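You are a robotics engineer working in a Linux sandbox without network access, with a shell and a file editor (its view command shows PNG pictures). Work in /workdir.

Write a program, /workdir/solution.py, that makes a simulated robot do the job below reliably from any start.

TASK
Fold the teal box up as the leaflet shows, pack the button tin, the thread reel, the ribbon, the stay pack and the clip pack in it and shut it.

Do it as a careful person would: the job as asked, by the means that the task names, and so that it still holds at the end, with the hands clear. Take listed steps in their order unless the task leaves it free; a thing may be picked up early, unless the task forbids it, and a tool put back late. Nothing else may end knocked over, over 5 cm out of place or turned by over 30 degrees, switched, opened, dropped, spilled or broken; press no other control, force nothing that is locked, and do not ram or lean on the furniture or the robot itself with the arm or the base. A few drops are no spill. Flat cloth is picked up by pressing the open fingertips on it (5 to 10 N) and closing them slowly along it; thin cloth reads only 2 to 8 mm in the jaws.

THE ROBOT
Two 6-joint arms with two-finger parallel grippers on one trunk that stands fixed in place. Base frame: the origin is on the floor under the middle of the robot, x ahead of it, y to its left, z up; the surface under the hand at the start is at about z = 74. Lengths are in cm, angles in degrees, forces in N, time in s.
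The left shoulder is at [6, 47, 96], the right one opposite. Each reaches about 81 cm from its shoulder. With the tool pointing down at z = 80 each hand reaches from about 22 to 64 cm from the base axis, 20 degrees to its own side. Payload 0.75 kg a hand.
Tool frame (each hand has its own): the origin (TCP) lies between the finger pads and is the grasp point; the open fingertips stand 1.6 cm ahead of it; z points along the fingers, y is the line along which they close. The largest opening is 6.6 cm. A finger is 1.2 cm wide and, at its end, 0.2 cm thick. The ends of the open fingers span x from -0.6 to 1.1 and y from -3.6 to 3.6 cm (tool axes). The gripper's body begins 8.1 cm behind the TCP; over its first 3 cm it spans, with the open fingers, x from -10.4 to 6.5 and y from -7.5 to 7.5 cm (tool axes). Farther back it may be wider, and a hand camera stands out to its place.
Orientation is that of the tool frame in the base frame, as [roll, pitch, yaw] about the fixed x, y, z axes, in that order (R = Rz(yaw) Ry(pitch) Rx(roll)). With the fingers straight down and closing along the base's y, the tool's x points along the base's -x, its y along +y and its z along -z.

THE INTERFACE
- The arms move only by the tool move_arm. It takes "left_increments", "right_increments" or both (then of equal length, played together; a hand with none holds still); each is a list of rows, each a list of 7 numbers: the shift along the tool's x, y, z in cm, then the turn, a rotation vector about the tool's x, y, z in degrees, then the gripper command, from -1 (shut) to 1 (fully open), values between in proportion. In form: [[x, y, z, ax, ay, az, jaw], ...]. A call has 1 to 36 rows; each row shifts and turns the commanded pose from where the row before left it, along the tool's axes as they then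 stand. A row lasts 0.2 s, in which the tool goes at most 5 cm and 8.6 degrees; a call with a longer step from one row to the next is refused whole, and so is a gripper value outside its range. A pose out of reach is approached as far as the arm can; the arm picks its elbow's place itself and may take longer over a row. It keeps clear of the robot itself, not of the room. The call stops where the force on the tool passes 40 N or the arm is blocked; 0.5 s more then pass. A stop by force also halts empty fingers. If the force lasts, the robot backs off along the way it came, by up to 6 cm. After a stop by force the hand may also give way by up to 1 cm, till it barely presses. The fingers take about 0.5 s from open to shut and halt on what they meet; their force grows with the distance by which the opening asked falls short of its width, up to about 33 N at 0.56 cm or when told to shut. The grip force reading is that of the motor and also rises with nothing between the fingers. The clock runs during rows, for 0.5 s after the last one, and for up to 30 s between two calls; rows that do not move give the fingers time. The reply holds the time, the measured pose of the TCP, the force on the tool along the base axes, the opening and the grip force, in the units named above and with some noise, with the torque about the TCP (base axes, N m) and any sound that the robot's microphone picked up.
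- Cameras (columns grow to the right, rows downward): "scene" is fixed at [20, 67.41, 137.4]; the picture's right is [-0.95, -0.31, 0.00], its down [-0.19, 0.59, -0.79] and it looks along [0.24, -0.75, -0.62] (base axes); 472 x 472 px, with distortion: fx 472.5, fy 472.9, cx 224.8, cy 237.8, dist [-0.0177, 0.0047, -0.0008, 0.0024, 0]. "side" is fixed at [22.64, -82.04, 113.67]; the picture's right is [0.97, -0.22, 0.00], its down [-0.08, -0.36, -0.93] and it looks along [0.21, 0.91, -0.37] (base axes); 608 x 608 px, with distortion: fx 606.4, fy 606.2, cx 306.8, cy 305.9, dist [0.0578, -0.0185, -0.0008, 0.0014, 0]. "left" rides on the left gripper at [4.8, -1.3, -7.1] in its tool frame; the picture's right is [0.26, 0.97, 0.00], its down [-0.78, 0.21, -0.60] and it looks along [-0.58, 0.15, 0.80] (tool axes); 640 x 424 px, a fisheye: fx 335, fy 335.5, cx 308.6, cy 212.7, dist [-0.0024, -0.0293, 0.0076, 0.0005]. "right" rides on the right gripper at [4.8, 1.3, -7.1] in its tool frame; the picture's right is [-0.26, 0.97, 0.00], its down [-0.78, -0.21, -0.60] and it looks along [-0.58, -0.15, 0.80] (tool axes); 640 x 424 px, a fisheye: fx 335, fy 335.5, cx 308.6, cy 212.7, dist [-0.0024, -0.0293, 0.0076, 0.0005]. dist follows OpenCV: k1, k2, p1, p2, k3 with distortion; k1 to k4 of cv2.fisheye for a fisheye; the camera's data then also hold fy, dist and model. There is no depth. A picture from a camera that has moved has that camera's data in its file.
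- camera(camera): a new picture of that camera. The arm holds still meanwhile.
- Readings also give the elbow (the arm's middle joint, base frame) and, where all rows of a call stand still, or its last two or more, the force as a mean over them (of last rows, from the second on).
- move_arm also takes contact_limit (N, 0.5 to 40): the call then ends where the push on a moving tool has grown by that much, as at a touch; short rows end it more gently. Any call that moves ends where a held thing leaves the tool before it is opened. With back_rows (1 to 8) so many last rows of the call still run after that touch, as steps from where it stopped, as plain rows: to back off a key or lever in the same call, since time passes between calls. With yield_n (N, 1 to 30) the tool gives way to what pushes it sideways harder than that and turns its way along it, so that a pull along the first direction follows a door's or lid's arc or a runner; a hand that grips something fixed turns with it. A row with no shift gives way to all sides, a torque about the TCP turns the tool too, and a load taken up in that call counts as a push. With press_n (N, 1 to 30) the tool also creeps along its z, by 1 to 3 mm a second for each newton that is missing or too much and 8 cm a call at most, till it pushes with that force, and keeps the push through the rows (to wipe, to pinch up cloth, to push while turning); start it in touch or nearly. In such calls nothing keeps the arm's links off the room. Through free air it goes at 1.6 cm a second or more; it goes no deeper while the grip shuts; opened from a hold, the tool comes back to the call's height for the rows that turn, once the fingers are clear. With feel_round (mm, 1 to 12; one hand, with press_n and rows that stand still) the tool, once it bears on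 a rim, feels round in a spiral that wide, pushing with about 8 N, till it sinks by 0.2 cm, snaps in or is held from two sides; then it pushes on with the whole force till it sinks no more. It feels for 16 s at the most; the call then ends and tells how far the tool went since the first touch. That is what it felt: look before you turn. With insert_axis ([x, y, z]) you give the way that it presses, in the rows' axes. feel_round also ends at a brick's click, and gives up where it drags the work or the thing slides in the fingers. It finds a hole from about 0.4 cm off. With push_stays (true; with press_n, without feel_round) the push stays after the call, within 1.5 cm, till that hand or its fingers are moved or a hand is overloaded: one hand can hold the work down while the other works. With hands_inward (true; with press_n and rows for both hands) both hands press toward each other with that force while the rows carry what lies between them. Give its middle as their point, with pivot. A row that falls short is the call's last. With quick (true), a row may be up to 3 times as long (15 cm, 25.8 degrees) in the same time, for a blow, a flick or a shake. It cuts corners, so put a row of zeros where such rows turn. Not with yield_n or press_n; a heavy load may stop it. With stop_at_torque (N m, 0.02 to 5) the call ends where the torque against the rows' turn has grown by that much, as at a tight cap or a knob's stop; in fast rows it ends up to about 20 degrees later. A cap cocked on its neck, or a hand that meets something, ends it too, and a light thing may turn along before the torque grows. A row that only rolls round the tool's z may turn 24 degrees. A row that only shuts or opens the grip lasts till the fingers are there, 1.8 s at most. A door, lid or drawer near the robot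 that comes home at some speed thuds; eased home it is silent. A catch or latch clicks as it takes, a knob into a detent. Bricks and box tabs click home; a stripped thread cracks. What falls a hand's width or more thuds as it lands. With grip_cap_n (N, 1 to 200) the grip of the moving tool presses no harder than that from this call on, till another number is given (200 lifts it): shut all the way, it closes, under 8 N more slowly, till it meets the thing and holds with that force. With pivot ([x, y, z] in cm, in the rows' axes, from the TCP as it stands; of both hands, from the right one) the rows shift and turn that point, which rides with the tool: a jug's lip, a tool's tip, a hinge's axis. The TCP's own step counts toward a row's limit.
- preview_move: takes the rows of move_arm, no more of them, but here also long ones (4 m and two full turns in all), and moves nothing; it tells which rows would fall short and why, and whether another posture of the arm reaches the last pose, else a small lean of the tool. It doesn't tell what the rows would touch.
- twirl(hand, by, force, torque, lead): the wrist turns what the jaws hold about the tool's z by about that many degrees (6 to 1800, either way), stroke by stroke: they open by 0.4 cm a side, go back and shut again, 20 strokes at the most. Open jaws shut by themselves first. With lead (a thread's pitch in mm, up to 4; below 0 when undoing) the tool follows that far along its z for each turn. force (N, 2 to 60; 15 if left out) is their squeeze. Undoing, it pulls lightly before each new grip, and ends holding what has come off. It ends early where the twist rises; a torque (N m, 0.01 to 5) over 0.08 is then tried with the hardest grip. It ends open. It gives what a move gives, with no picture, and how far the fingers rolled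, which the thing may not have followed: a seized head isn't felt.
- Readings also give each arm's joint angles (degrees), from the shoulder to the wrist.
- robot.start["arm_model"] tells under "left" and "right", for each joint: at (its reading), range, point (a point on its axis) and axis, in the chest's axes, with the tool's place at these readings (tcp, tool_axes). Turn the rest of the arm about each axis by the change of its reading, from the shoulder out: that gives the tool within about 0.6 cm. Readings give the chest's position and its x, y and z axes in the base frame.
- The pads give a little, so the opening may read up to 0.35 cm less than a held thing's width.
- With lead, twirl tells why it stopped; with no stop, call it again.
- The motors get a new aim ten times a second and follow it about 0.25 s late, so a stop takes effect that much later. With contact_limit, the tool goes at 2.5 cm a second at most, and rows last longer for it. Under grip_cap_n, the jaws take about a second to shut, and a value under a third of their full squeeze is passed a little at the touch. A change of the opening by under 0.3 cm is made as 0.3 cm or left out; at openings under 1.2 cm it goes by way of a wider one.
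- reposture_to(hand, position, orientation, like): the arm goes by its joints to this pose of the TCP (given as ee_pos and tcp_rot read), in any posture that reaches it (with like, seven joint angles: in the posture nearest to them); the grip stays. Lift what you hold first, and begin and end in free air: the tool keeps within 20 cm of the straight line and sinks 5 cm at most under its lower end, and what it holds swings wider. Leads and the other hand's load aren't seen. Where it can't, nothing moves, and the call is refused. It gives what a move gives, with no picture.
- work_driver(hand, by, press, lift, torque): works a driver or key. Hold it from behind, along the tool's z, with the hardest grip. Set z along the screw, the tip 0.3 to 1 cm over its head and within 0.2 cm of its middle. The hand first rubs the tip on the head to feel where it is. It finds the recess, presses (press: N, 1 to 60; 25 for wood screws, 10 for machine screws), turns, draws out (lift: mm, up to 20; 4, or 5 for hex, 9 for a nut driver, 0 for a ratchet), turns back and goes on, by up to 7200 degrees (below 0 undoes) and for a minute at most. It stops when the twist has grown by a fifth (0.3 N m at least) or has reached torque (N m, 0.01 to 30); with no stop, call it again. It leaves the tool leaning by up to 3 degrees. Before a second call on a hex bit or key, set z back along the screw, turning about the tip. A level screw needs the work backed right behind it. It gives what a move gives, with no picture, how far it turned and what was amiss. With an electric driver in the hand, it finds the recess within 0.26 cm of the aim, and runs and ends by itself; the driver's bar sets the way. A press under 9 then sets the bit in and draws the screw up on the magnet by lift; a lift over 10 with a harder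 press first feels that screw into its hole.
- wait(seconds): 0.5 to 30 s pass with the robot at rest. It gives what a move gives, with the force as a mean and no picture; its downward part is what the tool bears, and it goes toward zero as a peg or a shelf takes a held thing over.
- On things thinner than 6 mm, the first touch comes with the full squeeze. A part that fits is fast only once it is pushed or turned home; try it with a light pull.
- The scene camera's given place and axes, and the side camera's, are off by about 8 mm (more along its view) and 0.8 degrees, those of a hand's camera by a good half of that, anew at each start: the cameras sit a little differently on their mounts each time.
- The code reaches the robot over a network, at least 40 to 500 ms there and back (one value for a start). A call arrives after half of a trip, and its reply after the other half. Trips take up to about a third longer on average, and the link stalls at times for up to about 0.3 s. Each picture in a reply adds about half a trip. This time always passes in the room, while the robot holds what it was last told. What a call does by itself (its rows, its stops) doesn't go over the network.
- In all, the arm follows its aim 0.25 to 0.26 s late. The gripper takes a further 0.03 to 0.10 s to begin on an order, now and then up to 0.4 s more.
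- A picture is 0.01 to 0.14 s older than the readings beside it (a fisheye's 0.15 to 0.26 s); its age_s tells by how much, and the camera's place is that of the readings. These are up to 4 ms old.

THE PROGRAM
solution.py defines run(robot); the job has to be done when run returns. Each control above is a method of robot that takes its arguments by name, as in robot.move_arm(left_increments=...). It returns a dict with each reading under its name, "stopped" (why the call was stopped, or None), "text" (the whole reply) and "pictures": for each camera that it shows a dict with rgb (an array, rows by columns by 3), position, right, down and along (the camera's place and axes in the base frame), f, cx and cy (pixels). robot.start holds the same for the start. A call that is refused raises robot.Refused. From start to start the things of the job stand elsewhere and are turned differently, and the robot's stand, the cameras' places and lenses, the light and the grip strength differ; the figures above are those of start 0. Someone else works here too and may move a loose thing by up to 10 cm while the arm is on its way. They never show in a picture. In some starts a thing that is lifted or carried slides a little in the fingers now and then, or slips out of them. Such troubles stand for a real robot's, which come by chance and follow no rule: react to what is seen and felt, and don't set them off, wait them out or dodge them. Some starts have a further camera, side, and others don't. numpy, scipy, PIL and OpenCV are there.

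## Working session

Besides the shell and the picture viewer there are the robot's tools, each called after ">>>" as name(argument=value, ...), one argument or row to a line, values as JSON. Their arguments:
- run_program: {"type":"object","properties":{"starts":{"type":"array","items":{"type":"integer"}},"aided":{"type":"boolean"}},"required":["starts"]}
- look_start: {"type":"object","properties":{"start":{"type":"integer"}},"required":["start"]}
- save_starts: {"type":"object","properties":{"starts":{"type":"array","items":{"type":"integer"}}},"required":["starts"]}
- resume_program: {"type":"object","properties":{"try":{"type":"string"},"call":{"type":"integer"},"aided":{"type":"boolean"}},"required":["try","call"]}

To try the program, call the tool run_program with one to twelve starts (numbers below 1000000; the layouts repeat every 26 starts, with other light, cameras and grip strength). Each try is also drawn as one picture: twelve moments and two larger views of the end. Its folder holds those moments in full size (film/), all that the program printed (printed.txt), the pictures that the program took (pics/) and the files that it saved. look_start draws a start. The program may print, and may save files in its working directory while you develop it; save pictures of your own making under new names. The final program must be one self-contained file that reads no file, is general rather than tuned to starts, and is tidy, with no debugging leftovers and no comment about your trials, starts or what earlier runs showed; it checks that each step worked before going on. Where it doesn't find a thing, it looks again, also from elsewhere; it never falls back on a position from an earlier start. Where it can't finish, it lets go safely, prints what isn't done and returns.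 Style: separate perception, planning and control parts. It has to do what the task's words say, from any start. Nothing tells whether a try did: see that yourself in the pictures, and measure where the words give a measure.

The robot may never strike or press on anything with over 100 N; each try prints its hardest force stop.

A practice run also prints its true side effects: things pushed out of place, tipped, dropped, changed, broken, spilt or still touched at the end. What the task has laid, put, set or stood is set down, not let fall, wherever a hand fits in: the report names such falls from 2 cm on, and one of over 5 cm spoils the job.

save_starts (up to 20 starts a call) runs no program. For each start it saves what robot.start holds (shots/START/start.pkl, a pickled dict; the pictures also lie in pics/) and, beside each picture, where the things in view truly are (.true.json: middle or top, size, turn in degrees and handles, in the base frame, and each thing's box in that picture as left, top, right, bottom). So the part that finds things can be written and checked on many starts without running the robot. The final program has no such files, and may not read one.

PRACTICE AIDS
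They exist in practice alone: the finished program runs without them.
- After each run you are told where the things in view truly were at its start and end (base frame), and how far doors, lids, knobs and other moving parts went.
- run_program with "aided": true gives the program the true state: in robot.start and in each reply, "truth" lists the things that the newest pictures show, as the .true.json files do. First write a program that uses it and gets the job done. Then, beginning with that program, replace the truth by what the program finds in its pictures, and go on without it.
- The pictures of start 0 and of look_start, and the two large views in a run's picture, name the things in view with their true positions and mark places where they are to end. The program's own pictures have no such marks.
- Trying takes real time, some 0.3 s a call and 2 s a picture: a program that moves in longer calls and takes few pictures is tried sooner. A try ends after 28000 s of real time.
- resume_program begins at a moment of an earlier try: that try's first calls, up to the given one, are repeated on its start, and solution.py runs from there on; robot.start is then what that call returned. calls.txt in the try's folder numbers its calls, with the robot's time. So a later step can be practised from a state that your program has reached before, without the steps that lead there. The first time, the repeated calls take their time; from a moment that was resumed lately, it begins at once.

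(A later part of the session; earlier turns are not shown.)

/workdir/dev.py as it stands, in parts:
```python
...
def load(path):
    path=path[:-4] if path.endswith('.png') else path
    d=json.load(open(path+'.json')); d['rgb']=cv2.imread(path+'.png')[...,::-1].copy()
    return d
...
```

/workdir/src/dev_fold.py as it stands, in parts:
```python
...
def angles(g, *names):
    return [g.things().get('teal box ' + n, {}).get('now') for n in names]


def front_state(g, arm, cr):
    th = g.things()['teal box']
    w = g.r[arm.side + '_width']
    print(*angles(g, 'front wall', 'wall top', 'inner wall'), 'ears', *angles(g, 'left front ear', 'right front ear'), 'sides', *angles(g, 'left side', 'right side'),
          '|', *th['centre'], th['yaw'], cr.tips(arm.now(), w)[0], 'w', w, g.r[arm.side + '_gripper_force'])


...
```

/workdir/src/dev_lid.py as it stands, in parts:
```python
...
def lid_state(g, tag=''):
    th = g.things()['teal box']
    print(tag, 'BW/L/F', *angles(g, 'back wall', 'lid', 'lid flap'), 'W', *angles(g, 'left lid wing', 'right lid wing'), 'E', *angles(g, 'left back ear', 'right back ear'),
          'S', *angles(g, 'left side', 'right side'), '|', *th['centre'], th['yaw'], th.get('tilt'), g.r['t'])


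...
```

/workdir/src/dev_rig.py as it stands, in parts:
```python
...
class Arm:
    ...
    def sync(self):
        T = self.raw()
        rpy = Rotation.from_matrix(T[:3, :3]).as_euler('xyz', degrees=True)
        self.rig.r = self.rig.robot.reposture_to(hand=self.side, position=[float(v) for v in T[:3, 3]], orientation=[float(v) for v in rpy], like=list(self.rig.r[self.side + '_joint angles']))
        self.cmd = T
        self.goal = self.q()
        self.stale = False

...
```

View /workdir/v/a.png

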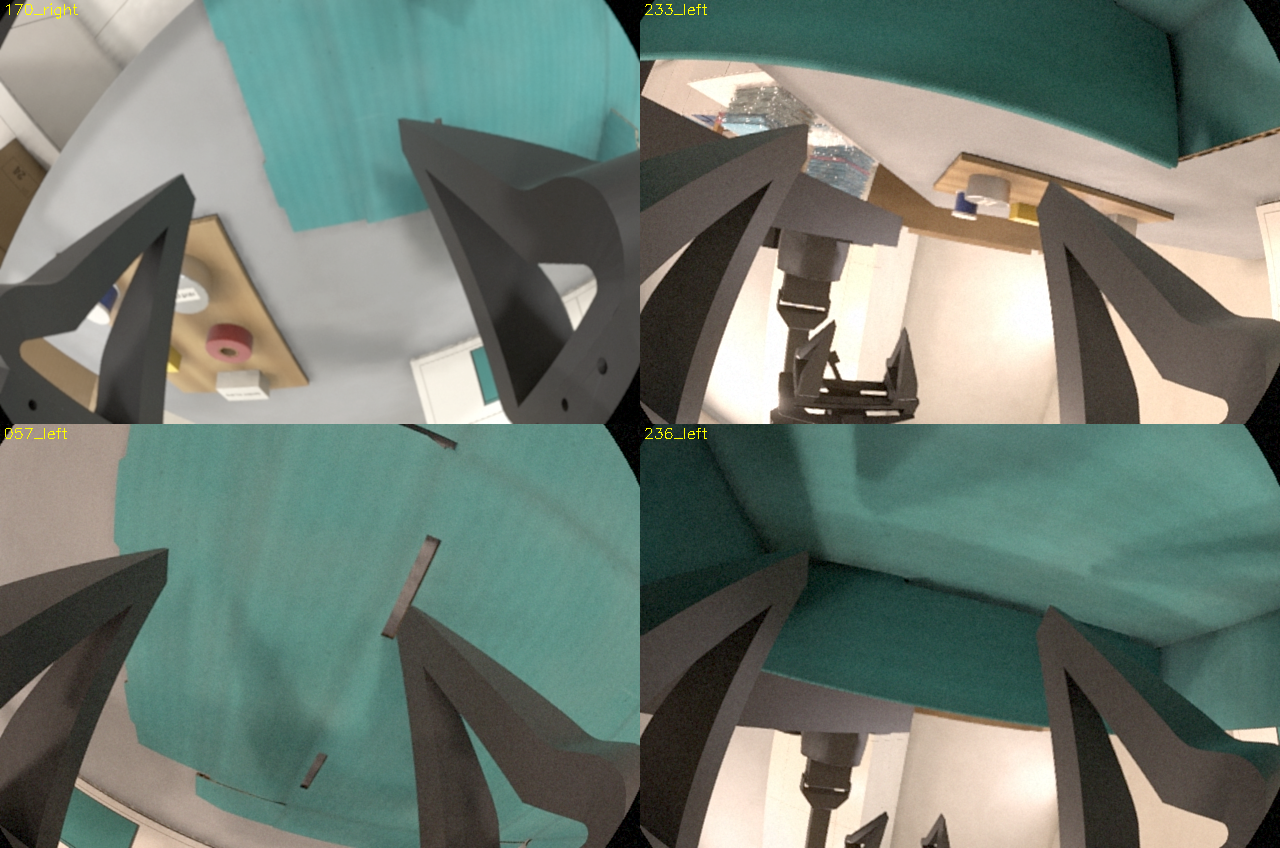

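```bash
cd /workdir; cat > src/p0_head.py <<'E'
"""Folds the teal box, packs the five trims into it and shuts it.

Parts: geometry, models of the arm and the box, perception, planning, control, and the job.
Lengths are in cm, angles in degrees and forces in N. The box frame has its origin under the
middle of the floor, y toward the lid and z up.
"""
import cv2
import numpy as np
from scipy.ndimage import map_coordinates, maximum_filter1d
from scipy.optimize import least_squares
from scipy.spatial.transform import Rotation


class Setback(Exception):
    """A step went wrong in a way that a new attempt may mend."""


class Unfinished(Exception):
    """A step could not be done."""


# ---------------------------------------------------------------- geometry

def unit(v):
    v = np.asarray(v, float)
    return v / (np.linalg.norm(v, axis=-1, keepdims=True) + 1e-12)


def dot(a, b):
    return (a * b).sum(-1)


def sin(a):
    return np.sin(np.radians(a))


def cos(a):
    return np.cos(np.radians(a))


def bearing(v):
    return np.degrees(np.arctan2(v[1], v[0]))


def heading(a):
    return np.array([cos(a), sin(a)])


def rot(vector):
    return cv2.Rodrigues(np.radians(np.asarray(vector, float)))[0]


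def rotvec(R):
    return Rotation.from_matrix(R).as_rotvec(degrees=True)


def pose(R=None, p=(0, 0, 0)):
    T = np.eye(4)
    if R is not None:
        T[:3, :3] = R
    T[:3, 3] = p
    return T


def planar(x, y, z, yaw):
    return pose(rot([0, 0, yaw]), (x, y, z))


def shifted(T, by):
    return pose(None, by) @ T


def inv(T):
    return pose(T[:3, :3].T, -T[:3, :3].T @ T[:3, 3])


def apply(T, points):
    return np.asarray(points, float) @ T[:3, :3].T + T[:3, 3]


def about(point, vector):
    """A turn by the rotation vector about the point."""
    R = rot(vector)
    return pose(R, point - R @ point)


def grid(*axes):
    return np.stack(np.meshgrid(*axes, indexing="ij"), -1).reshape(-1, len(axes))
E
cat > src/p1_model.py <<'E'


# ---------------------------------------------------------------- models

TABLE = 74.0
CARD = 0.15     # half of the card's thickness
OPEN = 6.6      # widest opening of the jaws
TIP = 1.6       # the fingertips' lead over the TCP
TIP_EDGE = (-0.13, 0.36, 0.85)      # along the tool's x: one corner of a fingertip, its middle, the other
HANDS = {"left": 1, "right": -1}
SIDES = {"left": -1, "right": 1}


class Kinematics:
    """The six-joint chain of one arm, with angles as the readings give them."""
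    UPPER, FORE, HAND = 30.594, 30.0, 19.98
    LOW = np.array([-175, -104, 2, -170, -105, -170.0])
    HIGH = np.array([175, 70, 178, 170, 124, 170.0])
    TOOL = np.array([[0, 0, 1.0], [0, 1, 0], [-1, 0, 0]])

    def __init__(self, hand):
        self.sign = HANDS[hand]
        self.shoulder = np.array([6.0, 47.0 * self.sign, 96.0])

    def chain(self, q):
        """The tool's pose, the joints' axes and a point on each."""
        s = self.sign
        upper = rot([0, 0, -s * q[0]]) @ rot([0, q[1], 0])
        elbow = self.shoulder + upper @ [6.0, 0, 30.0]
        fore = upper @ rot([0, q[2] - 90, 0])
        wrist = elbow + fore[:, 0] * self.FORE
        hand = fore @ rot([-s * q[3], 0, 0]) @ rot([0, q[4], 0])
        T = pose(hand @ rot([-s * q[5], 0, 0]) @ self.TOOL, wrist + hand[:, 0] * self.HAND)
        axes = np.array([[0, 0, -s], upper[:, 1], upper[:, 1], -s * fore[:, 0], hand[:, 1], -s * hand[:, 0]])
        return T, axes, np.array([self.shoulder, self.shoulder, elbow, wrist, wrist, wrist])

    def forward(self, q):
        return self.chain(q)[0]

    def span(self, T):
        """From the shoulder to the wrist."""
        return T[:3, 3] - T[:3, 2] * self.HAND - self.shoulder

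    def inverse(self, T):
        """Joint angles with the elbow up and the wrist bent forward."""
        s, w = self.sign, self.span(T)
        d = np.linalg.norm(w)
        if d > self.UPPER + self.FORE - 0.05:
            raise Setback("a place is out of reach")
        rise = np.degrees(np.arcsin(w[2] / d))
        at_shoulder = np.degrees(np.arccos((self.UPPER ** 2 + d * d - self.FORE ** 2) / (2 * self.UPPER * d)))
        at_wrist = np.degrees(np.arccos((self.FORE ** 2 + d * d - self.UPPER ** 2) / (2 * self.FORE * d)))
        q1 = 78.69 - rise - at_shoulder
        q2 = 90 - q1 - rise + at_wrist
        fore = rot([0, 0, bearing(w)]) @ rot([0, q1 + q2 - 90, 0])
        e = Rotation.from_matrix(fore.T @ T[:3, :3] @ self.TOOL.T).as_euler("XYX", degrees=True)
        return np.array([-s * bearing(w), q1, q2, -s * e[0], e[1], -s * e[2]])

    def ease(self, poses):
        """How far a run of poses stays from the joints' limits, a straight wrist and full stretch."""
        stretch = max(np.linalg.norm(self.span(T)) for T in poses)
        if stretch > 60:
            return -stretch
        q = np.array([self.inverse(T) for T in poses])
        if len(q) > 1 and np.abs(np.diff(q, axis=0)).max() > 150:
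            return -50.0
        return min((q - self.LOW).min(), (self.HIGH - q).min(), 2 * (q[:, 4].min() - 14), 5 * (60 - stretch))


def blank_panels():
    """Each panel of the flat blank: its parent, a point on its crease, the way outward, its outline."""
    def whole(half):
        return half + [(-x, y) for x, y in reversed(half)]

    inner = [(3.3, -17.05), (3.9, -17.36), (6.8, -17.36), (7.4, -17.05), (9.11, -17.05), (9.38, -12.83)]
    panels = {
        "floor": (None, (0, 0), (0, 0), whole([(9.65, -7.66), (9.65, 7.66)])),
        "front wall": ("floor", (0, -7.66), (0, -1), whole([(9.85, -12.17), (9.85, -7.66)])),
        "wall top": ("front wall", (0, -12.17), (0, -1), whole([(9.6, -12.83), (9.6, -12.17)])),
        "inner wall": ("wall top", (0, -12.83), (0, -1), whole(inner)),
        "back wall": ("floor", (0, 7.66), (0, 1), whole([(9.65, 7.66), (9.65, 12.15)])),
        "lid": ("back wall", (0, 12.15), (0, 1), whole([(9.2, 12.15), (9.2, 26.5)])),
        "flap": ("lid", (0, 26.5), (0, 1), whole([(8.65, 26.5), (7.5, 29.97)]))}
    for side, k in SIDES.items():
        def mirrored(outline):
            return [(k * x, y) for x, y in outline][::k]

        panels[side + " side"] = ("floor", (9.65 * k, 0), (k, 0), mirrored(
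            [(9.65, -7.32), (14.16, -7.32), (14.16, 7.32), (9.65, 7.32)]))
        panels[side + " front ear"] = (side + " side", (12 * k, -7.32), (0, -1), mirrored(
            [(10, -13.05), (13, -13.05), (13.97, -11.05), (13.97, -7.32), (10, -7.32)]))
        panels[side + " back ear"] = (side + " side", (12 * k, 7.32), (0, 1), mirrored(
            [(10, 7.32), (13.96, 7.32), (13.96, 10.45), (12.96, 12.45), (10, 12.45)]))
        panels[side + " wing"] = ("lid", (9.2 * k, 20), (k, 0), mirrored(
            [(9.2, 12.9), (9.8, 12.95), (10.7, 13.42), (11.75, 14.67), (12.85, 16.7), (12.85, 24.23), (9.2, 25.63)]))
    return panels


PANELS = blank_panels()
NAMES = list(PANELS)
SLOTS = [[(x, -7.12), (x, -6.68), (x + 3.5, -6.68), (x + 3.5, -7.12)] for x in (-7.1, 3.6)]


def carried(name):
    """The panel and all that hang on it."""
    return [name] + [n for child in NAMES if PANELS[child][0] == name for n in carried(child)]


def crease_of(name):
    """A point on the panel's crease and the axis about which it folds, in the flat blank."""
    _, point, out, _ = PANELS[name]
    return np.array([*point, CARD]), np.array([out[1], -out[0], 0.0])


class Box:
    """The box's place and the angle of each crease."""

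    def __init__(self, T, angles=None):
        self.T = T.copy()
        self.angles = dict(angles or dict.fromkeys(NAMES[1:], 0.0))

    def frames(self):
        """For each panel, the map from the flat blank to the base frame."""
        frames = {"floor": self.T}
        for name in NAMES[1:]:
            point, axis = crease_of(name)
            frames[name] = frames[PANELS[name][0]] @ about(point, axis * self.angles[name])
        return np.array(list(frames.values()))
E
cat > src/p2_see.py <<'E'


# ---------------------------------------------------------------- perception: pictures

class View:
    """One picture with its camera's model; T is the camera's pose."""

    def __init__(self, picture):
        self.rgb = np.asarray(picture["rgb"]).astype(np.float32)
        axes = np.array([picture["right"], picture["down"], picture["along"]], float).T
        self.T = pose(Rotation.from_matrix(axes).as_matrix(), picture["position"])
        self.focal = np.array([picture["f"], picture.get("fy", picture["f"])], float)
        self.centre = np.array([picture["cx"], picture["cy"]], float)
        self.dist = np.array(picture.get("dist", np.zeros(5)), float)
        self.fisheye = picture.get("model") == "fisheye"
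        red, green, _ = cv2.split(cv2.GaussianBlur(self.rgb, (0, 0), 0.7))
        self.excess = green - red
        self.teal = self.excess / (green + red + 12)
        self.light = (green + red) / 2
        self.clear = np.ones(red.shape, np.float32)

    def project(self, points, T=None):
        x, y, z = np.moveaxis(apply(inv(self.T if T is None else T), points), -1, 0)
        k = self.dist
        if self.fisheye:
            r = np.hypot(x, y) + 1e-9
            t = np.minimum(np.arctan2(r, z), 1.5)
            s = t * np.polyval([*k[3::-1], 1], t * t) / r
            u, v = x * s, y * s
        else:
            z = np.maximum(z, 1e-3)
            x, y = np.clip(x / z, -1.5, 1.5), np.clip(y / z, -1.5, 1.5)
            r2 = x * x + y * y
            s = 1 + r2 * (k[0] + r2 * (k[1] + r2 * k[4]))
            u = x * s + 2 * k[2] * x * y + k[3] * (r2 + 2 * x * x)
            v = y * s + k[2] * (r2 + 2 * y * y) + 2 * k[3] * x * y
        return np.stack([u, v], -1) * self.focal + self.centre

    def mask_fingers(self, tool, width):
        """Leave out what the camera's own fingers and the lens's rim hide."""
        for sign in (1, -1):
            hull = [(x, sign * (width / 2 + y), TIP - d) for d in np.linspace(0, 7.5, 16)
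                    for x in (TIP_EDGE[0] - 0.345 * d, TIP_EDGE[2] + 0.207 * d) for y in (0.092 * d, 0.21 + 0.47 * d)]
            px = self.project(apply(tool, hull))
            cv2.fillConvexPoly(self.clear, cv2.convexHull(px.round().astype(np.int32)), 0)
        rows, columns = np.indices(self.clear.shape)
        self.clear[np.hypot(columns - self.centre[0], rows - self.centre[1]) > 0.97 * self.focal[0]] = 0
        self.clear = cv2.erode(self.clear, np.ones((7, 7), np.uint8))


def sample(image, px):
    return map_coordinates(image, [px[..., 1], px[..., 0]], order=1, cval=0.0)


def peak(values, steps, index):
    """For each row, the middle of the crest about the given index."""
    near = np.clip(index[:, None] + np.arange(-3, 4), 0, len(steps) - 1)
    crest = np.take_along_axis(values, near, 1)
    crest = np.maximum(crest - 0.6 * crest.max(1, keepdims=True), 0) + 1e-6
    return dot(crest, steps[near]) / crest.sum(1)


def fit_mount(view, nominal, width):
    """The hand camera's pose in the tool frame, from the outline of the fingers in its picture."""
    lines = []
    for sign in (1, -1):
        low, high = (np.array([x, sign * width / 2, TIP]) for x in TIP_EDGE[::2])
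        for start, along, spots, out in (
                (high + [0, sign * 0.21, 0], [0.207, sign * 0.415, -1], np.arange(0.3, 3.0, 0.15), [1, sign, 0.5]),
                (low, high - low, np.arange(0.15, 0.86, 0.07), [0, -sign, 1]),
                (low, [-0.345, sign * 0.092, -1], np.arange(0.3, 4.0, 0.2), [-1, -sign, 0])):
            lines += [(start + np.multiply(along, t), along, out) for t in spots]
    points, along, out = np.array(lines, float).transpose(1, 0, 2)

    def mount(x):
        return nominal @ pose(rot(x[3:]), x[:3])

    x = np.zeros(6)
    for reach in (40, 25, 12, 6, 3):
        px = view.project(points, mount(x))
        normal = unit(view.project(points + 0.01 * along, mount(x)) - px)[:, ::-1] * [-1, 1]
        normal *= np.sign(dot(normal, view.project(points + 0.01 * out, mount(x)) - px))[:, None]
        steps = np.arange(-reach - 3, reach + 3.01, 0.5)
        green = sample(view.rgb[..., 1], px[:, None] + steps[:, None] * normal[:, None])
        dark = (green[:, :-12] < 0.7 * green[:, 12:]) & (green[:, :-12] < 85) & (green[:, :-12] > 0)
        rise = (green[:, 8:-4] + green[:, 7:-5] - green[:, 5:-7] - green[:, 4:-8]) * dark
        found = rise.max(1) > 25
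        target = px + peak(rise, steps[6:-6], rise.argmax(1))[:, None] * normal
        fit = least_squares(lambda x: np.r_[dot(view.project(points, mount(x)) - target, normal)[found],
                                            x / [0.4, 0.4, 0.6, 0.3, 0.3, 0.3]],
                            x, loss="soft_l1", f_scale=reach / 5)
        x = fit.x
    return mount(x), np.sum(np.abs(fit.fun[:-6]) < 1) / len(points)


# ---------------------------------------------------------------- perception: the box

class Blank:
    """The flat blank as a raster of panel numbers, points along its edges and points on its faces."""
    CELL, ORIGIN = 0.05, np.array([-16.0, -19.0])

    def __init__(self):
        self.raster = np.full((1010, 640), -1, np.int16)
        outlines = [(i, np.array(PANELS[n][3], float)) for i, n in enumerate(NAMES)]
        for i, outline in outlines:
            cv2.fillPoly(self.raster, [((outline - self.ORIGIN) / self.CELL).round().astype(np.int32)], i)
        edges = []
        for i, outline in outlines + [(0, np.array(slot)) for slot in SLOTS]:
            for a, b in zip(outline, np.roll(outline, -1, 0)):
                along, length = unit(b - a), np.linalg.norm(b - a)
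                edges += [(i, *(a + along * t), CARD, along[1], -along[0], 0)
                          for t in np.arange(0.3, length - 0.2, 0.35)]
        edges = np.array(edges)
        self.owner, self.points, self.normals = edges[:, 0].astype(int), edges[:, 1:4], edges[:, 4:]
        beyond = self.panel_at(self.points + 0.09 * self.normals)
        self.creased = (beyond >= 0) & (beyond != self.owner)
        spots = grid(np.arange(-13.5, 14, 1.8), np.arange(-16.2, 30, 1.8), [CARD])
        self.spots = spots[self.panel_at(spots) >= 0]
        self.spot_owner = self.panel_at(self.spots)

    def panel_at(self, points):
        cells = np.clip((points[..., :2] - self.ORIGIN) / self.CELL + 0.5, 0, [639, 1009]).astype(int)
        return self.raster[cells[..., 1], cells[..., 0]]

    def cover(self, frames, eye, points, owner):
        """Where each sight line first meets another panel, as a share of the way to its point."""
        nearest = np.full(len(points), np.inf)
        for i, T in enumerate(frames):
            start, rays = apply(inv(T), eye), (points - eye) @ T[:3, :3]
            share = (CARD - start[2]) / (rays[:, 2] + 1e-9)
            hit = (share > 0) & (owner != i) & (self.panel_at(start + share[:, None] * rays) == i)
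            nearest[hit] = np.minimum(nearest, share)[hit]
        return nearest


BLANK = Blank()


def placed(frames, owner, points, shift=1):
    return np.einsum("nij,nj->ni", frames[owner, :3, :3], points) + shift * frames[owner, :3, 3]


class Outline:
    """The points of the box's edges at which a view should show a step from teal to something else."""

    def __init__(self, view, box, names=NAMES):
        pick = np.isin(BLANK.owner, [NAMES.index(n) for n in names])
        frames, owner, creased, eye = box.frames(), BLANK.owner[pick], BLANK.creased[pick], view.T[:3, 3]
        edge, out = placed(frames, owner, BLANK.points[pick]), placed(frames, owner, BLANK.normals[pick], 0)
        sight, face = unit(eye - edge), frames[owner, :3, 2]
        along = np.cross(face, out)
        across = unit(np.cross(along, sight))
        across *= np.sign(dot(across, out))[:, None]
        skin = CARD * face * np.sign(dot(face, sight))[:, None]
        points = edge + np.where(creased[:, None], CARD * across, skin)
        behind = BLANK.cover(frames, eye, points + 0.2 * across, owner)
        cut_shows = ~creased & (dot(out, sight) > 0.4) & (behind > 1)
        px = view.project(points)
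        keep = ((np.abs(dot(face, sight)) > 0.15) & (np.isinf(behind) | cut_shows) & (sample(view.clear, px) > 0.9)
                & (BLANK.cover(frames, eye, edge + skin - 0.25 * out, owner) > 1))
        self.view, self.owner, self.points, self.px = view, owner[keep], points[keep], px[keep]
        normal = unit(view.project(self.points + 0.01 * along[keep]) - self.px)[:, ::-1] * [-1, 1]
        gain = dot(view.project(self.points + 0.01 * across[keep]) - self.px, normal) / 0.01
        self.normal = normal * np.sign(gain)[:, None]
        self.pull = across[keep] * np.abs(gain)[:, None]     # pixels outward for a shift of the point

    def profile(self, image, steps):
        return sample(image, self.px[:, None] + steps[:, None] * self.normal[:, None])

    def evidence(self, reach):
        """From 0 to 1, how clearly teal ends at each whole pixel within reach across the edge."""
        steps = np.arange(-reach - 2, reach + 3)
        teal, clear = self.profile(self.view.teal, steps), self.profile(self.view.clear, steps)
        inside, outside = teal[:, :-4], np.minimum(teal[:, 4:], teal[:, 3:-1])
        return np.clip((inside - outside - 0.08) / 0.12, 0, 1) * (inside > 0.18) * clear[:, :-4] * clear[:, 4:]

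    def unhidden(self):
        """Points that no dark thing, such as an arm, stands in front of."""
        inside = self.px - 3 * self.normal
        return (sample(self.view.teal, inside) > 0.15) | (sample(self.view.light, inside) > 85)

    def offsets(self, reach):
        """How far outward the nearest such step lies in the picture; NaN where there is none."""
        steps = np.arange(-reach, reach + 0.1, 0.5)
        fall = self.profile(self.view.excess, steps - 0.75) - self.profile(self.view.excess, steps + 0.75)
        valid = maximum_filter1d(self.evidence(reach), 3, axis=1)[:, np.arange(len(steps)) // 2]
        crests = (fall >= maximum_filter1d(fall, 9, axis=1)) & (valid > 0.5) & (fall > 3)
        crests[:, [0, -1]] = False
        nearest = np.where(crests, np.abs(steps), np.inf).argmin(1)
        return np.where(crests.any(1), peak(fall, steps, nearest), np.nan)


def search_widely(views, box, reach, turn):
    """Move the box to where it covers most teal and least of anything else."""
    spots = placed(box.frames(), BLANK.spot_owner, BLANK.spots)
    maps = [v.clear * np.where(v.teal > 0.2, 1.0, -1.0 * (v.light > 85)) for v in views]
    for step, reach, turn in ((1.5, reach, turn), (0.4, 1.6, 5)):
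        shifts = grid(*[np.arange(-reach, reach + 0.01, step)] * 2, [0])
        turns = [about(box.T[:3, 3], [0, 0, a]) for a in np.arange(-turn, turn + 0.01, 3.2 * step)]
        scores = np.array([sum(sample(m, v.project(apply(T, spots) + shifts[:, None])).sum(1)
                               for v, m in zip(views, maps)) for T in turns])
        best_turn, best_shift = np.unravel_index((scores - 0.1 * np.linalg.norm(shifts, axis=1)).argmax(), scores.shape)
        move = shifted(turns[best_turn], shifts[best_shift])
        box.T, spots = move @ box.T, apply(move, spots)


def search_nearby(views, box, names, reach):
    """Move the box to where most edges of the named panels meet edges in the pictures."""
    for reach, blur in ((reach, 7), (0.4, 3)):
        outlines = [Outline(v, box, names) for v in views]
        points, pull = (np.concatenate([getattr(o, key) for o in outlines]) for key in ("points", "pull"))
        if len(points) < 10:
            return
        middle = points.mean(0)
        span = np.linspace(-reach, reach, 17)
        moves = grid(span, span, 2.5 * span)
        gains = np.c_[pull[:, :2], np.radians(np.cross(points - middle, pull)[:, 2])]
        votes = maximum_filter1d(np.concatenate([o.evidence(80) for o in outlines]), blur, axis=1)
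        cells = np.clip(moves @ gains.T + 80.5, 0, 160).astype(int)
        scores = votes[np.arange(len(points)), cells].sum(1) - 1.5 * np.linalg.norm(moves / [1, 1, 2.5], axis=1)
        x, y, yaw = moves[scores.argmax()]
        box.T = shifted(about(middle, [0, 0, yaw]), (x, y, 0)) @ box.T


def search_angle(views, box, name, low, high):
    """Set a crease to the angle at which the edges that it carries fit the pictures best."""
    def score(angle):
        outlines = [Outline(v, Box(box.T, {**box.angles, name: angle}), carried(name)) for v in views]
        return sum((o.evidence(2).max(1) - 0.3 * o.unhidden()).sum() for o in outlines)

    step = 1.0 if len(carried(name)) > 3 else 2.5
    box.angles[name] = max(np.arange(low, high + 0.01, step), key=lambda a: score(a) - 0.02 * abs(a - box.angles[name]))


def refine(views, box, place_doubt, angle_doubt, reaches=(6, 4, 3, 3)):
    """Fit the box's pose and the doubted angles to the edges; gives the outlines and their offsets."""
    names = list(angle_doubt)
    doubt = np.r_[place_doubt, list(angle_doubt.values())] + 1e-6
    total = np.zeros(len(doubt))
    for reach in reaches:
        outlines = [Outline(v, box) for v in views]
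        offsets = np.concatenate([o.offsets(reach) for o in outlines])
        found = np.isfinite(offsets)
        points, pull, owner = (np.concatenate([getattr(o, key) for o in outlines])[found]
                               for key in ("points", "pull", "owner"))
        columns, frames = [pull, np.radians(np.cross(points - box.T[:3, 3], pull))], box.frames()
        for name in names:
            T, (point, axis) = frames[NAMES.index(name)], crease_of(name)
            moved = np.isin(owner, [NAMES.index(n) for n in carried(name)])
            columns.append(np.radians(np.cross(points - apply(T, point), pull) @ (T[:3, :3] @ axis)) * moved)
        J, step = np.column_stack(columns), np.zeros(len(doubt))
        for _ in range(6):
            weighted = J.T / (1 + ((offsets[found] - J @ step) / (0.3 * reach)) ** 2) / 6
            step = np.linalg.solve(weighted @ J + np.diag(doubt ** -2), weighted @ offsets[found] - total / doubt ** 2)
        total += step
        box.T = shifted(about(box.T[:3, 3], step[3:6]), step[:3]) @ box.T
        for name, change in zip(names, step[6:]):
            box.angles[name] += change
    outlines = [Outline(v, box) for v in views]
    return outlines, [o.offsets(3) for o in outlines]


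def agreement(outlines, offsets, names=NAMES):
    """How many edge points of the named panels were found where expected, and what share that is."""
    hits = expected = 0
    for outline, offset in zip(outlines, offsets):
        own = np.isin(outline.owner, [NAMES.index(n) for n in names])
        hits += np.sum(own & (np.abs(offset) < 2))
        expected += np.sum(own & outline.unhidden())
    return hits, hits / max(expected, 1)


def track(views, box, unsure, reach=2.0):
    """A new estimate of the box; unsure gives the range of each angle that may have changed much."""
    box = Box(box.T, box.angles)
    moving = {n for name in unsure for n in carried(name)}
    search_nearby(views, box, [n for n in NAMES if n not in moving], reach)
    for name, (low, high) in unsure.items():
        search_angle(views, box, name, low, high)
    doubt = {name: 6.0 if name in unsure else 1.0 * (abs(angle) > 1) for name, angle in box.angles.items()}
    return box, refine(views, box, (0.5, 0.5, 0, 0, 0, 1.5), doubt)


def calibrate(sightings, box):
    """The joints' offsets of each arm and the blank's pose, from hand pictures of the flat blank."""
    matches = []
    for arm, q, view in sightings:
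        seen = Box(box.T)
        search_widely([view], seen, 4.5, 9.6)
        (outline,), (offset,) = refine([view], seen, (2, 2, 1, 3, 3, 4), {}, (30, 20, 12, 8, 5, 3, 3))
        good = np.abs(offset) < 1.5
        matches.append((arm, q, view, apply(inv(seen.T), outline.points[good]),
                        (outline.px + offset[:, None] * outline.normal)[good], outline.normal[good]))
    start = np.r_[box.T[:2, 3], TABLE, bearing(box.T[:2, 0]), np.zeros(12)]
    doubt = np.r_[5, 5, 0.15, 10, [0.7, 0.7, 0.7, 2, 1.5, 3] * 2]
    part = {"left": slice(4, 10), "right": slice(10, 16)}

    def misses(x):
        return [dot(view.project(apply(planar(*x[:4]), points), arm.kin.forward(q + x[part[arm.hand]]) @ arm.mount)
                    - target, normal) for arm, q, view, points, target, normal in matches]

    x = least_squares(lambda x: np.r_[np.concatenate(misses(x)) / 3, (x - start) / doubt], start, loss="soft_l1").x
    return Box(planar(*x[:4])), {hand: x[part[hand]] for hand in HANDS}, [np.sum(np.abs(m) < 2.5) for m in misses(x)]
E
cat > dv.py <<'E'
import pickle, json, sys, time, glob
for f in 'p0_head p1_model p2_see'.split(): exec(open('/workdir/src/%s.py'%f).read())
np.set_printoptions(precision=2, suppress=True, linewidth=200)
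TN={'left wing':'left lid wing','right wing':'right lid wing','flap':'lid flap'}
def tbox(t, old=None):
    t=t['things'] if isinstance(t,dict) else t
    d={x['name']:x for x in t}
    b=Box(old.T if old else np.eye(4), old.angles if old else None)
    if 'teal box' in d: b.T=planar(*d['teal box']['centre'][:2],74,d['teal box']['yaw'])
    for n in NAMES[1:]:
        k='teal box '+TN.get(n,n)
        if k in d: b.angles[n]=d[k]['now']
    return b
def draw(v, box, name=None, z=1):
    im=(255*(v.rgb/255)**0.7*(0.6+0.4*v.clear[...,None])).astype(np.uint8)[...,::-1].copy()
    im=cv2.resize(im,None,fx=z,fy=z)
    o=Outline(v,box); off=o.offsets(3)
    for p,f in zip(o.px,off):
        cv2.circle(im,tuple(int(round((c+.5)*z-.5)) for c in p),1,(0,255,255) if abs(f)<2 else (0,0,255),-1)
    if name: cv2.imwrite(name,im)
    return im
def sheet(ims,name,cols=2):
    h=max(i.shape[0] for i in ims); w=max(i.shape[1] for i in ims)
    S=np.zeros((h*((len(ims)+cols-1)//cols),w*cols,3),np.uint8)
    for k,i in enumerate(ims): S[k//cols*h:k//cols*h+i.shape[0],k%cols*w:k%cols*w+i.shape[1]]=i
    cv2.imwrite(name,S)
def tcp(r,h): return pose(Rotation.from_euler('xyz', r[h+'_tcp_rot'], degrees=True).as_matrix(), r[h+'_ee_pos'])
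def brief(b): return '%.2f %.2f %.1f '%(*b.T[:2,3],bearing(b.T[:2,0]))+' '.join('%s%.1f'%(''.join(w[0] for w in n.split()).upper() if n!='flap' else 'FL',a) for n,a in b.angles.items() if abs(a)>.3)
E
cat > t_x.py <<'E'
exec(open('dv.py').read())
bad=0
for s in range(26):
    r=pickle.load(open('shots/%d/start.pkl'%s,'rb'))
    t=tbox(json.load(open('shots/%d/pics/000_scene.true.json'%s)))
    vs=[View(r['pictures'][c]) for c in ('scene','left','right')]
    for v,h in zip(vs[1:],HANDS): v.mask_fingers(tcp(r,h),6.6)
    b=Box(planar(44,2,74,0)); t0=time.time()
    search_widely(vs,b,13.5,48)
    print(s,(b.T[:2,3]-t.T[:2,3]).round(1),round(bearing(b.T[:2,0])-bearing(t.T[:2,0])),'%.1fs'%(time.time()-t0),end=' | ')
    ms=[fit_mount(v,inv(tcp(r,h))@v.T,6.6)[1] for v,h in zip(vs[1:],HANDS)]
    print(np.round(ms,2),end='\n' if s%3==2 else ' || ')
E
python t_x.py
```

```text
0 [-2.3 -0.1] 0 0.8s | [1.   0.93] || 1 [-0.4 -0.8] 1 0.7s | [0.98 0.91] || 2 [0.6 1.4] -2 0.7s | [1.   0.93]
3 [-0.5  0.7] -2 0.6s | [1.   0.97] || 4 [0.7 1.3] 1 0.6s | [1.   0.99] || 5 [ 0.4 -1.5] 1 0.6s | [0.98 0.91]
6 [ 1.3 -1. ] 1 0.6s | [0.99 0.89] || 7 [-0.6  0.7] -2 0.6s | [1.   0.91] || 8 [ 1.6 -0.8] -1 0.6s | [0.97 0.96]
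9 [0.6 1.3] 0 0.6s | [1. 1.] || 10 [-1.6 -0.4] 0 0.6s | [1. 1.] || 11 [ 0.6 -2. ] 1 0.5s | [1.   0.93]
12 [-1.6  0.4] 0 0.6s | [0.99 1.  ] || 13 [-0.9 -0.8] -1 0.7s | [0.98 1.  ] || 14 [ 0.  -0.9] -1 0.6s | [1.   0.99]
15 [-0.3 -1.4] 2 0.6s | [1.   0.93] || 16 [ 0.  -0.9] 2 0.7s | [0.99 1.  ] || 17 [0.3 1.2] -1 0.7s | [1.   0.99]
18 [1.1 0.1] -1 0.7s | [1.   0.93] || 19 [ 0.8 -0.7] 1 0.8s | [1.   0.93] || 20 [-0.4 -0.2] 2 0.6s | [1.   0.88]
21 [ 0.1 -0.6] -1 0.7s | [1. 1.] || 22 [1.2 0.5] -1 0.7s | [0.99 0.91] || 23 [0.5 0.3] -2 0.7s | [1.   0.88]
24 [ 0.8 -1.4] -1 0.7s | [1.   0.84] || 25 [ 0.1 -1.5] 0 0.7s | [0.97 0.99] || 
```

```bash
cd /workdir; ls; ls src exp | head -80; wc -l src/*.py
```

```text
__pycache__
dev.py
dv.py
exp
mk.sh
mke.sh
mont.py
pics
runs
shots
solution.py
src
start0
t_cal.py
t_cal2.py
t_fing.py
t_lag.py
t_log.py
t_log2.py
t_outline.py
t_outline2.py
t_outline3.py
t_top.py
t_x.py
v
exp:
e1.py
e10.py
e11.py
e12.py
e13.py
e14.py
e15.py
e16.py
e17.py
e18.py
e19.py
e2.py
e20.py
e21.py
e22.py
e23.py
e24.py
e25.py
e3.py
e4.py
e5.py
e6.py
e7.py
e8.py
e9.py

src:
a_geom.py
dev_ctl.py
dev_flat.py
dev_fold.py
dev_kin.py
dev_lid.py
dev_rig.py
p0_head.py
p1_model.py
p2_see.py
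   81 src/a_geom.py
   21 src/dev_ctl.py
   93 src/dev_flat.py
  345 src/dev_fold.py
   46 src/dev_kin.py
  107 src/dev_lid.py
  280 src/dev_rig.py
   88 src/p0_head.py
  128 src/p1_model.py
  303 src/p2_see.py
 1492 total
```

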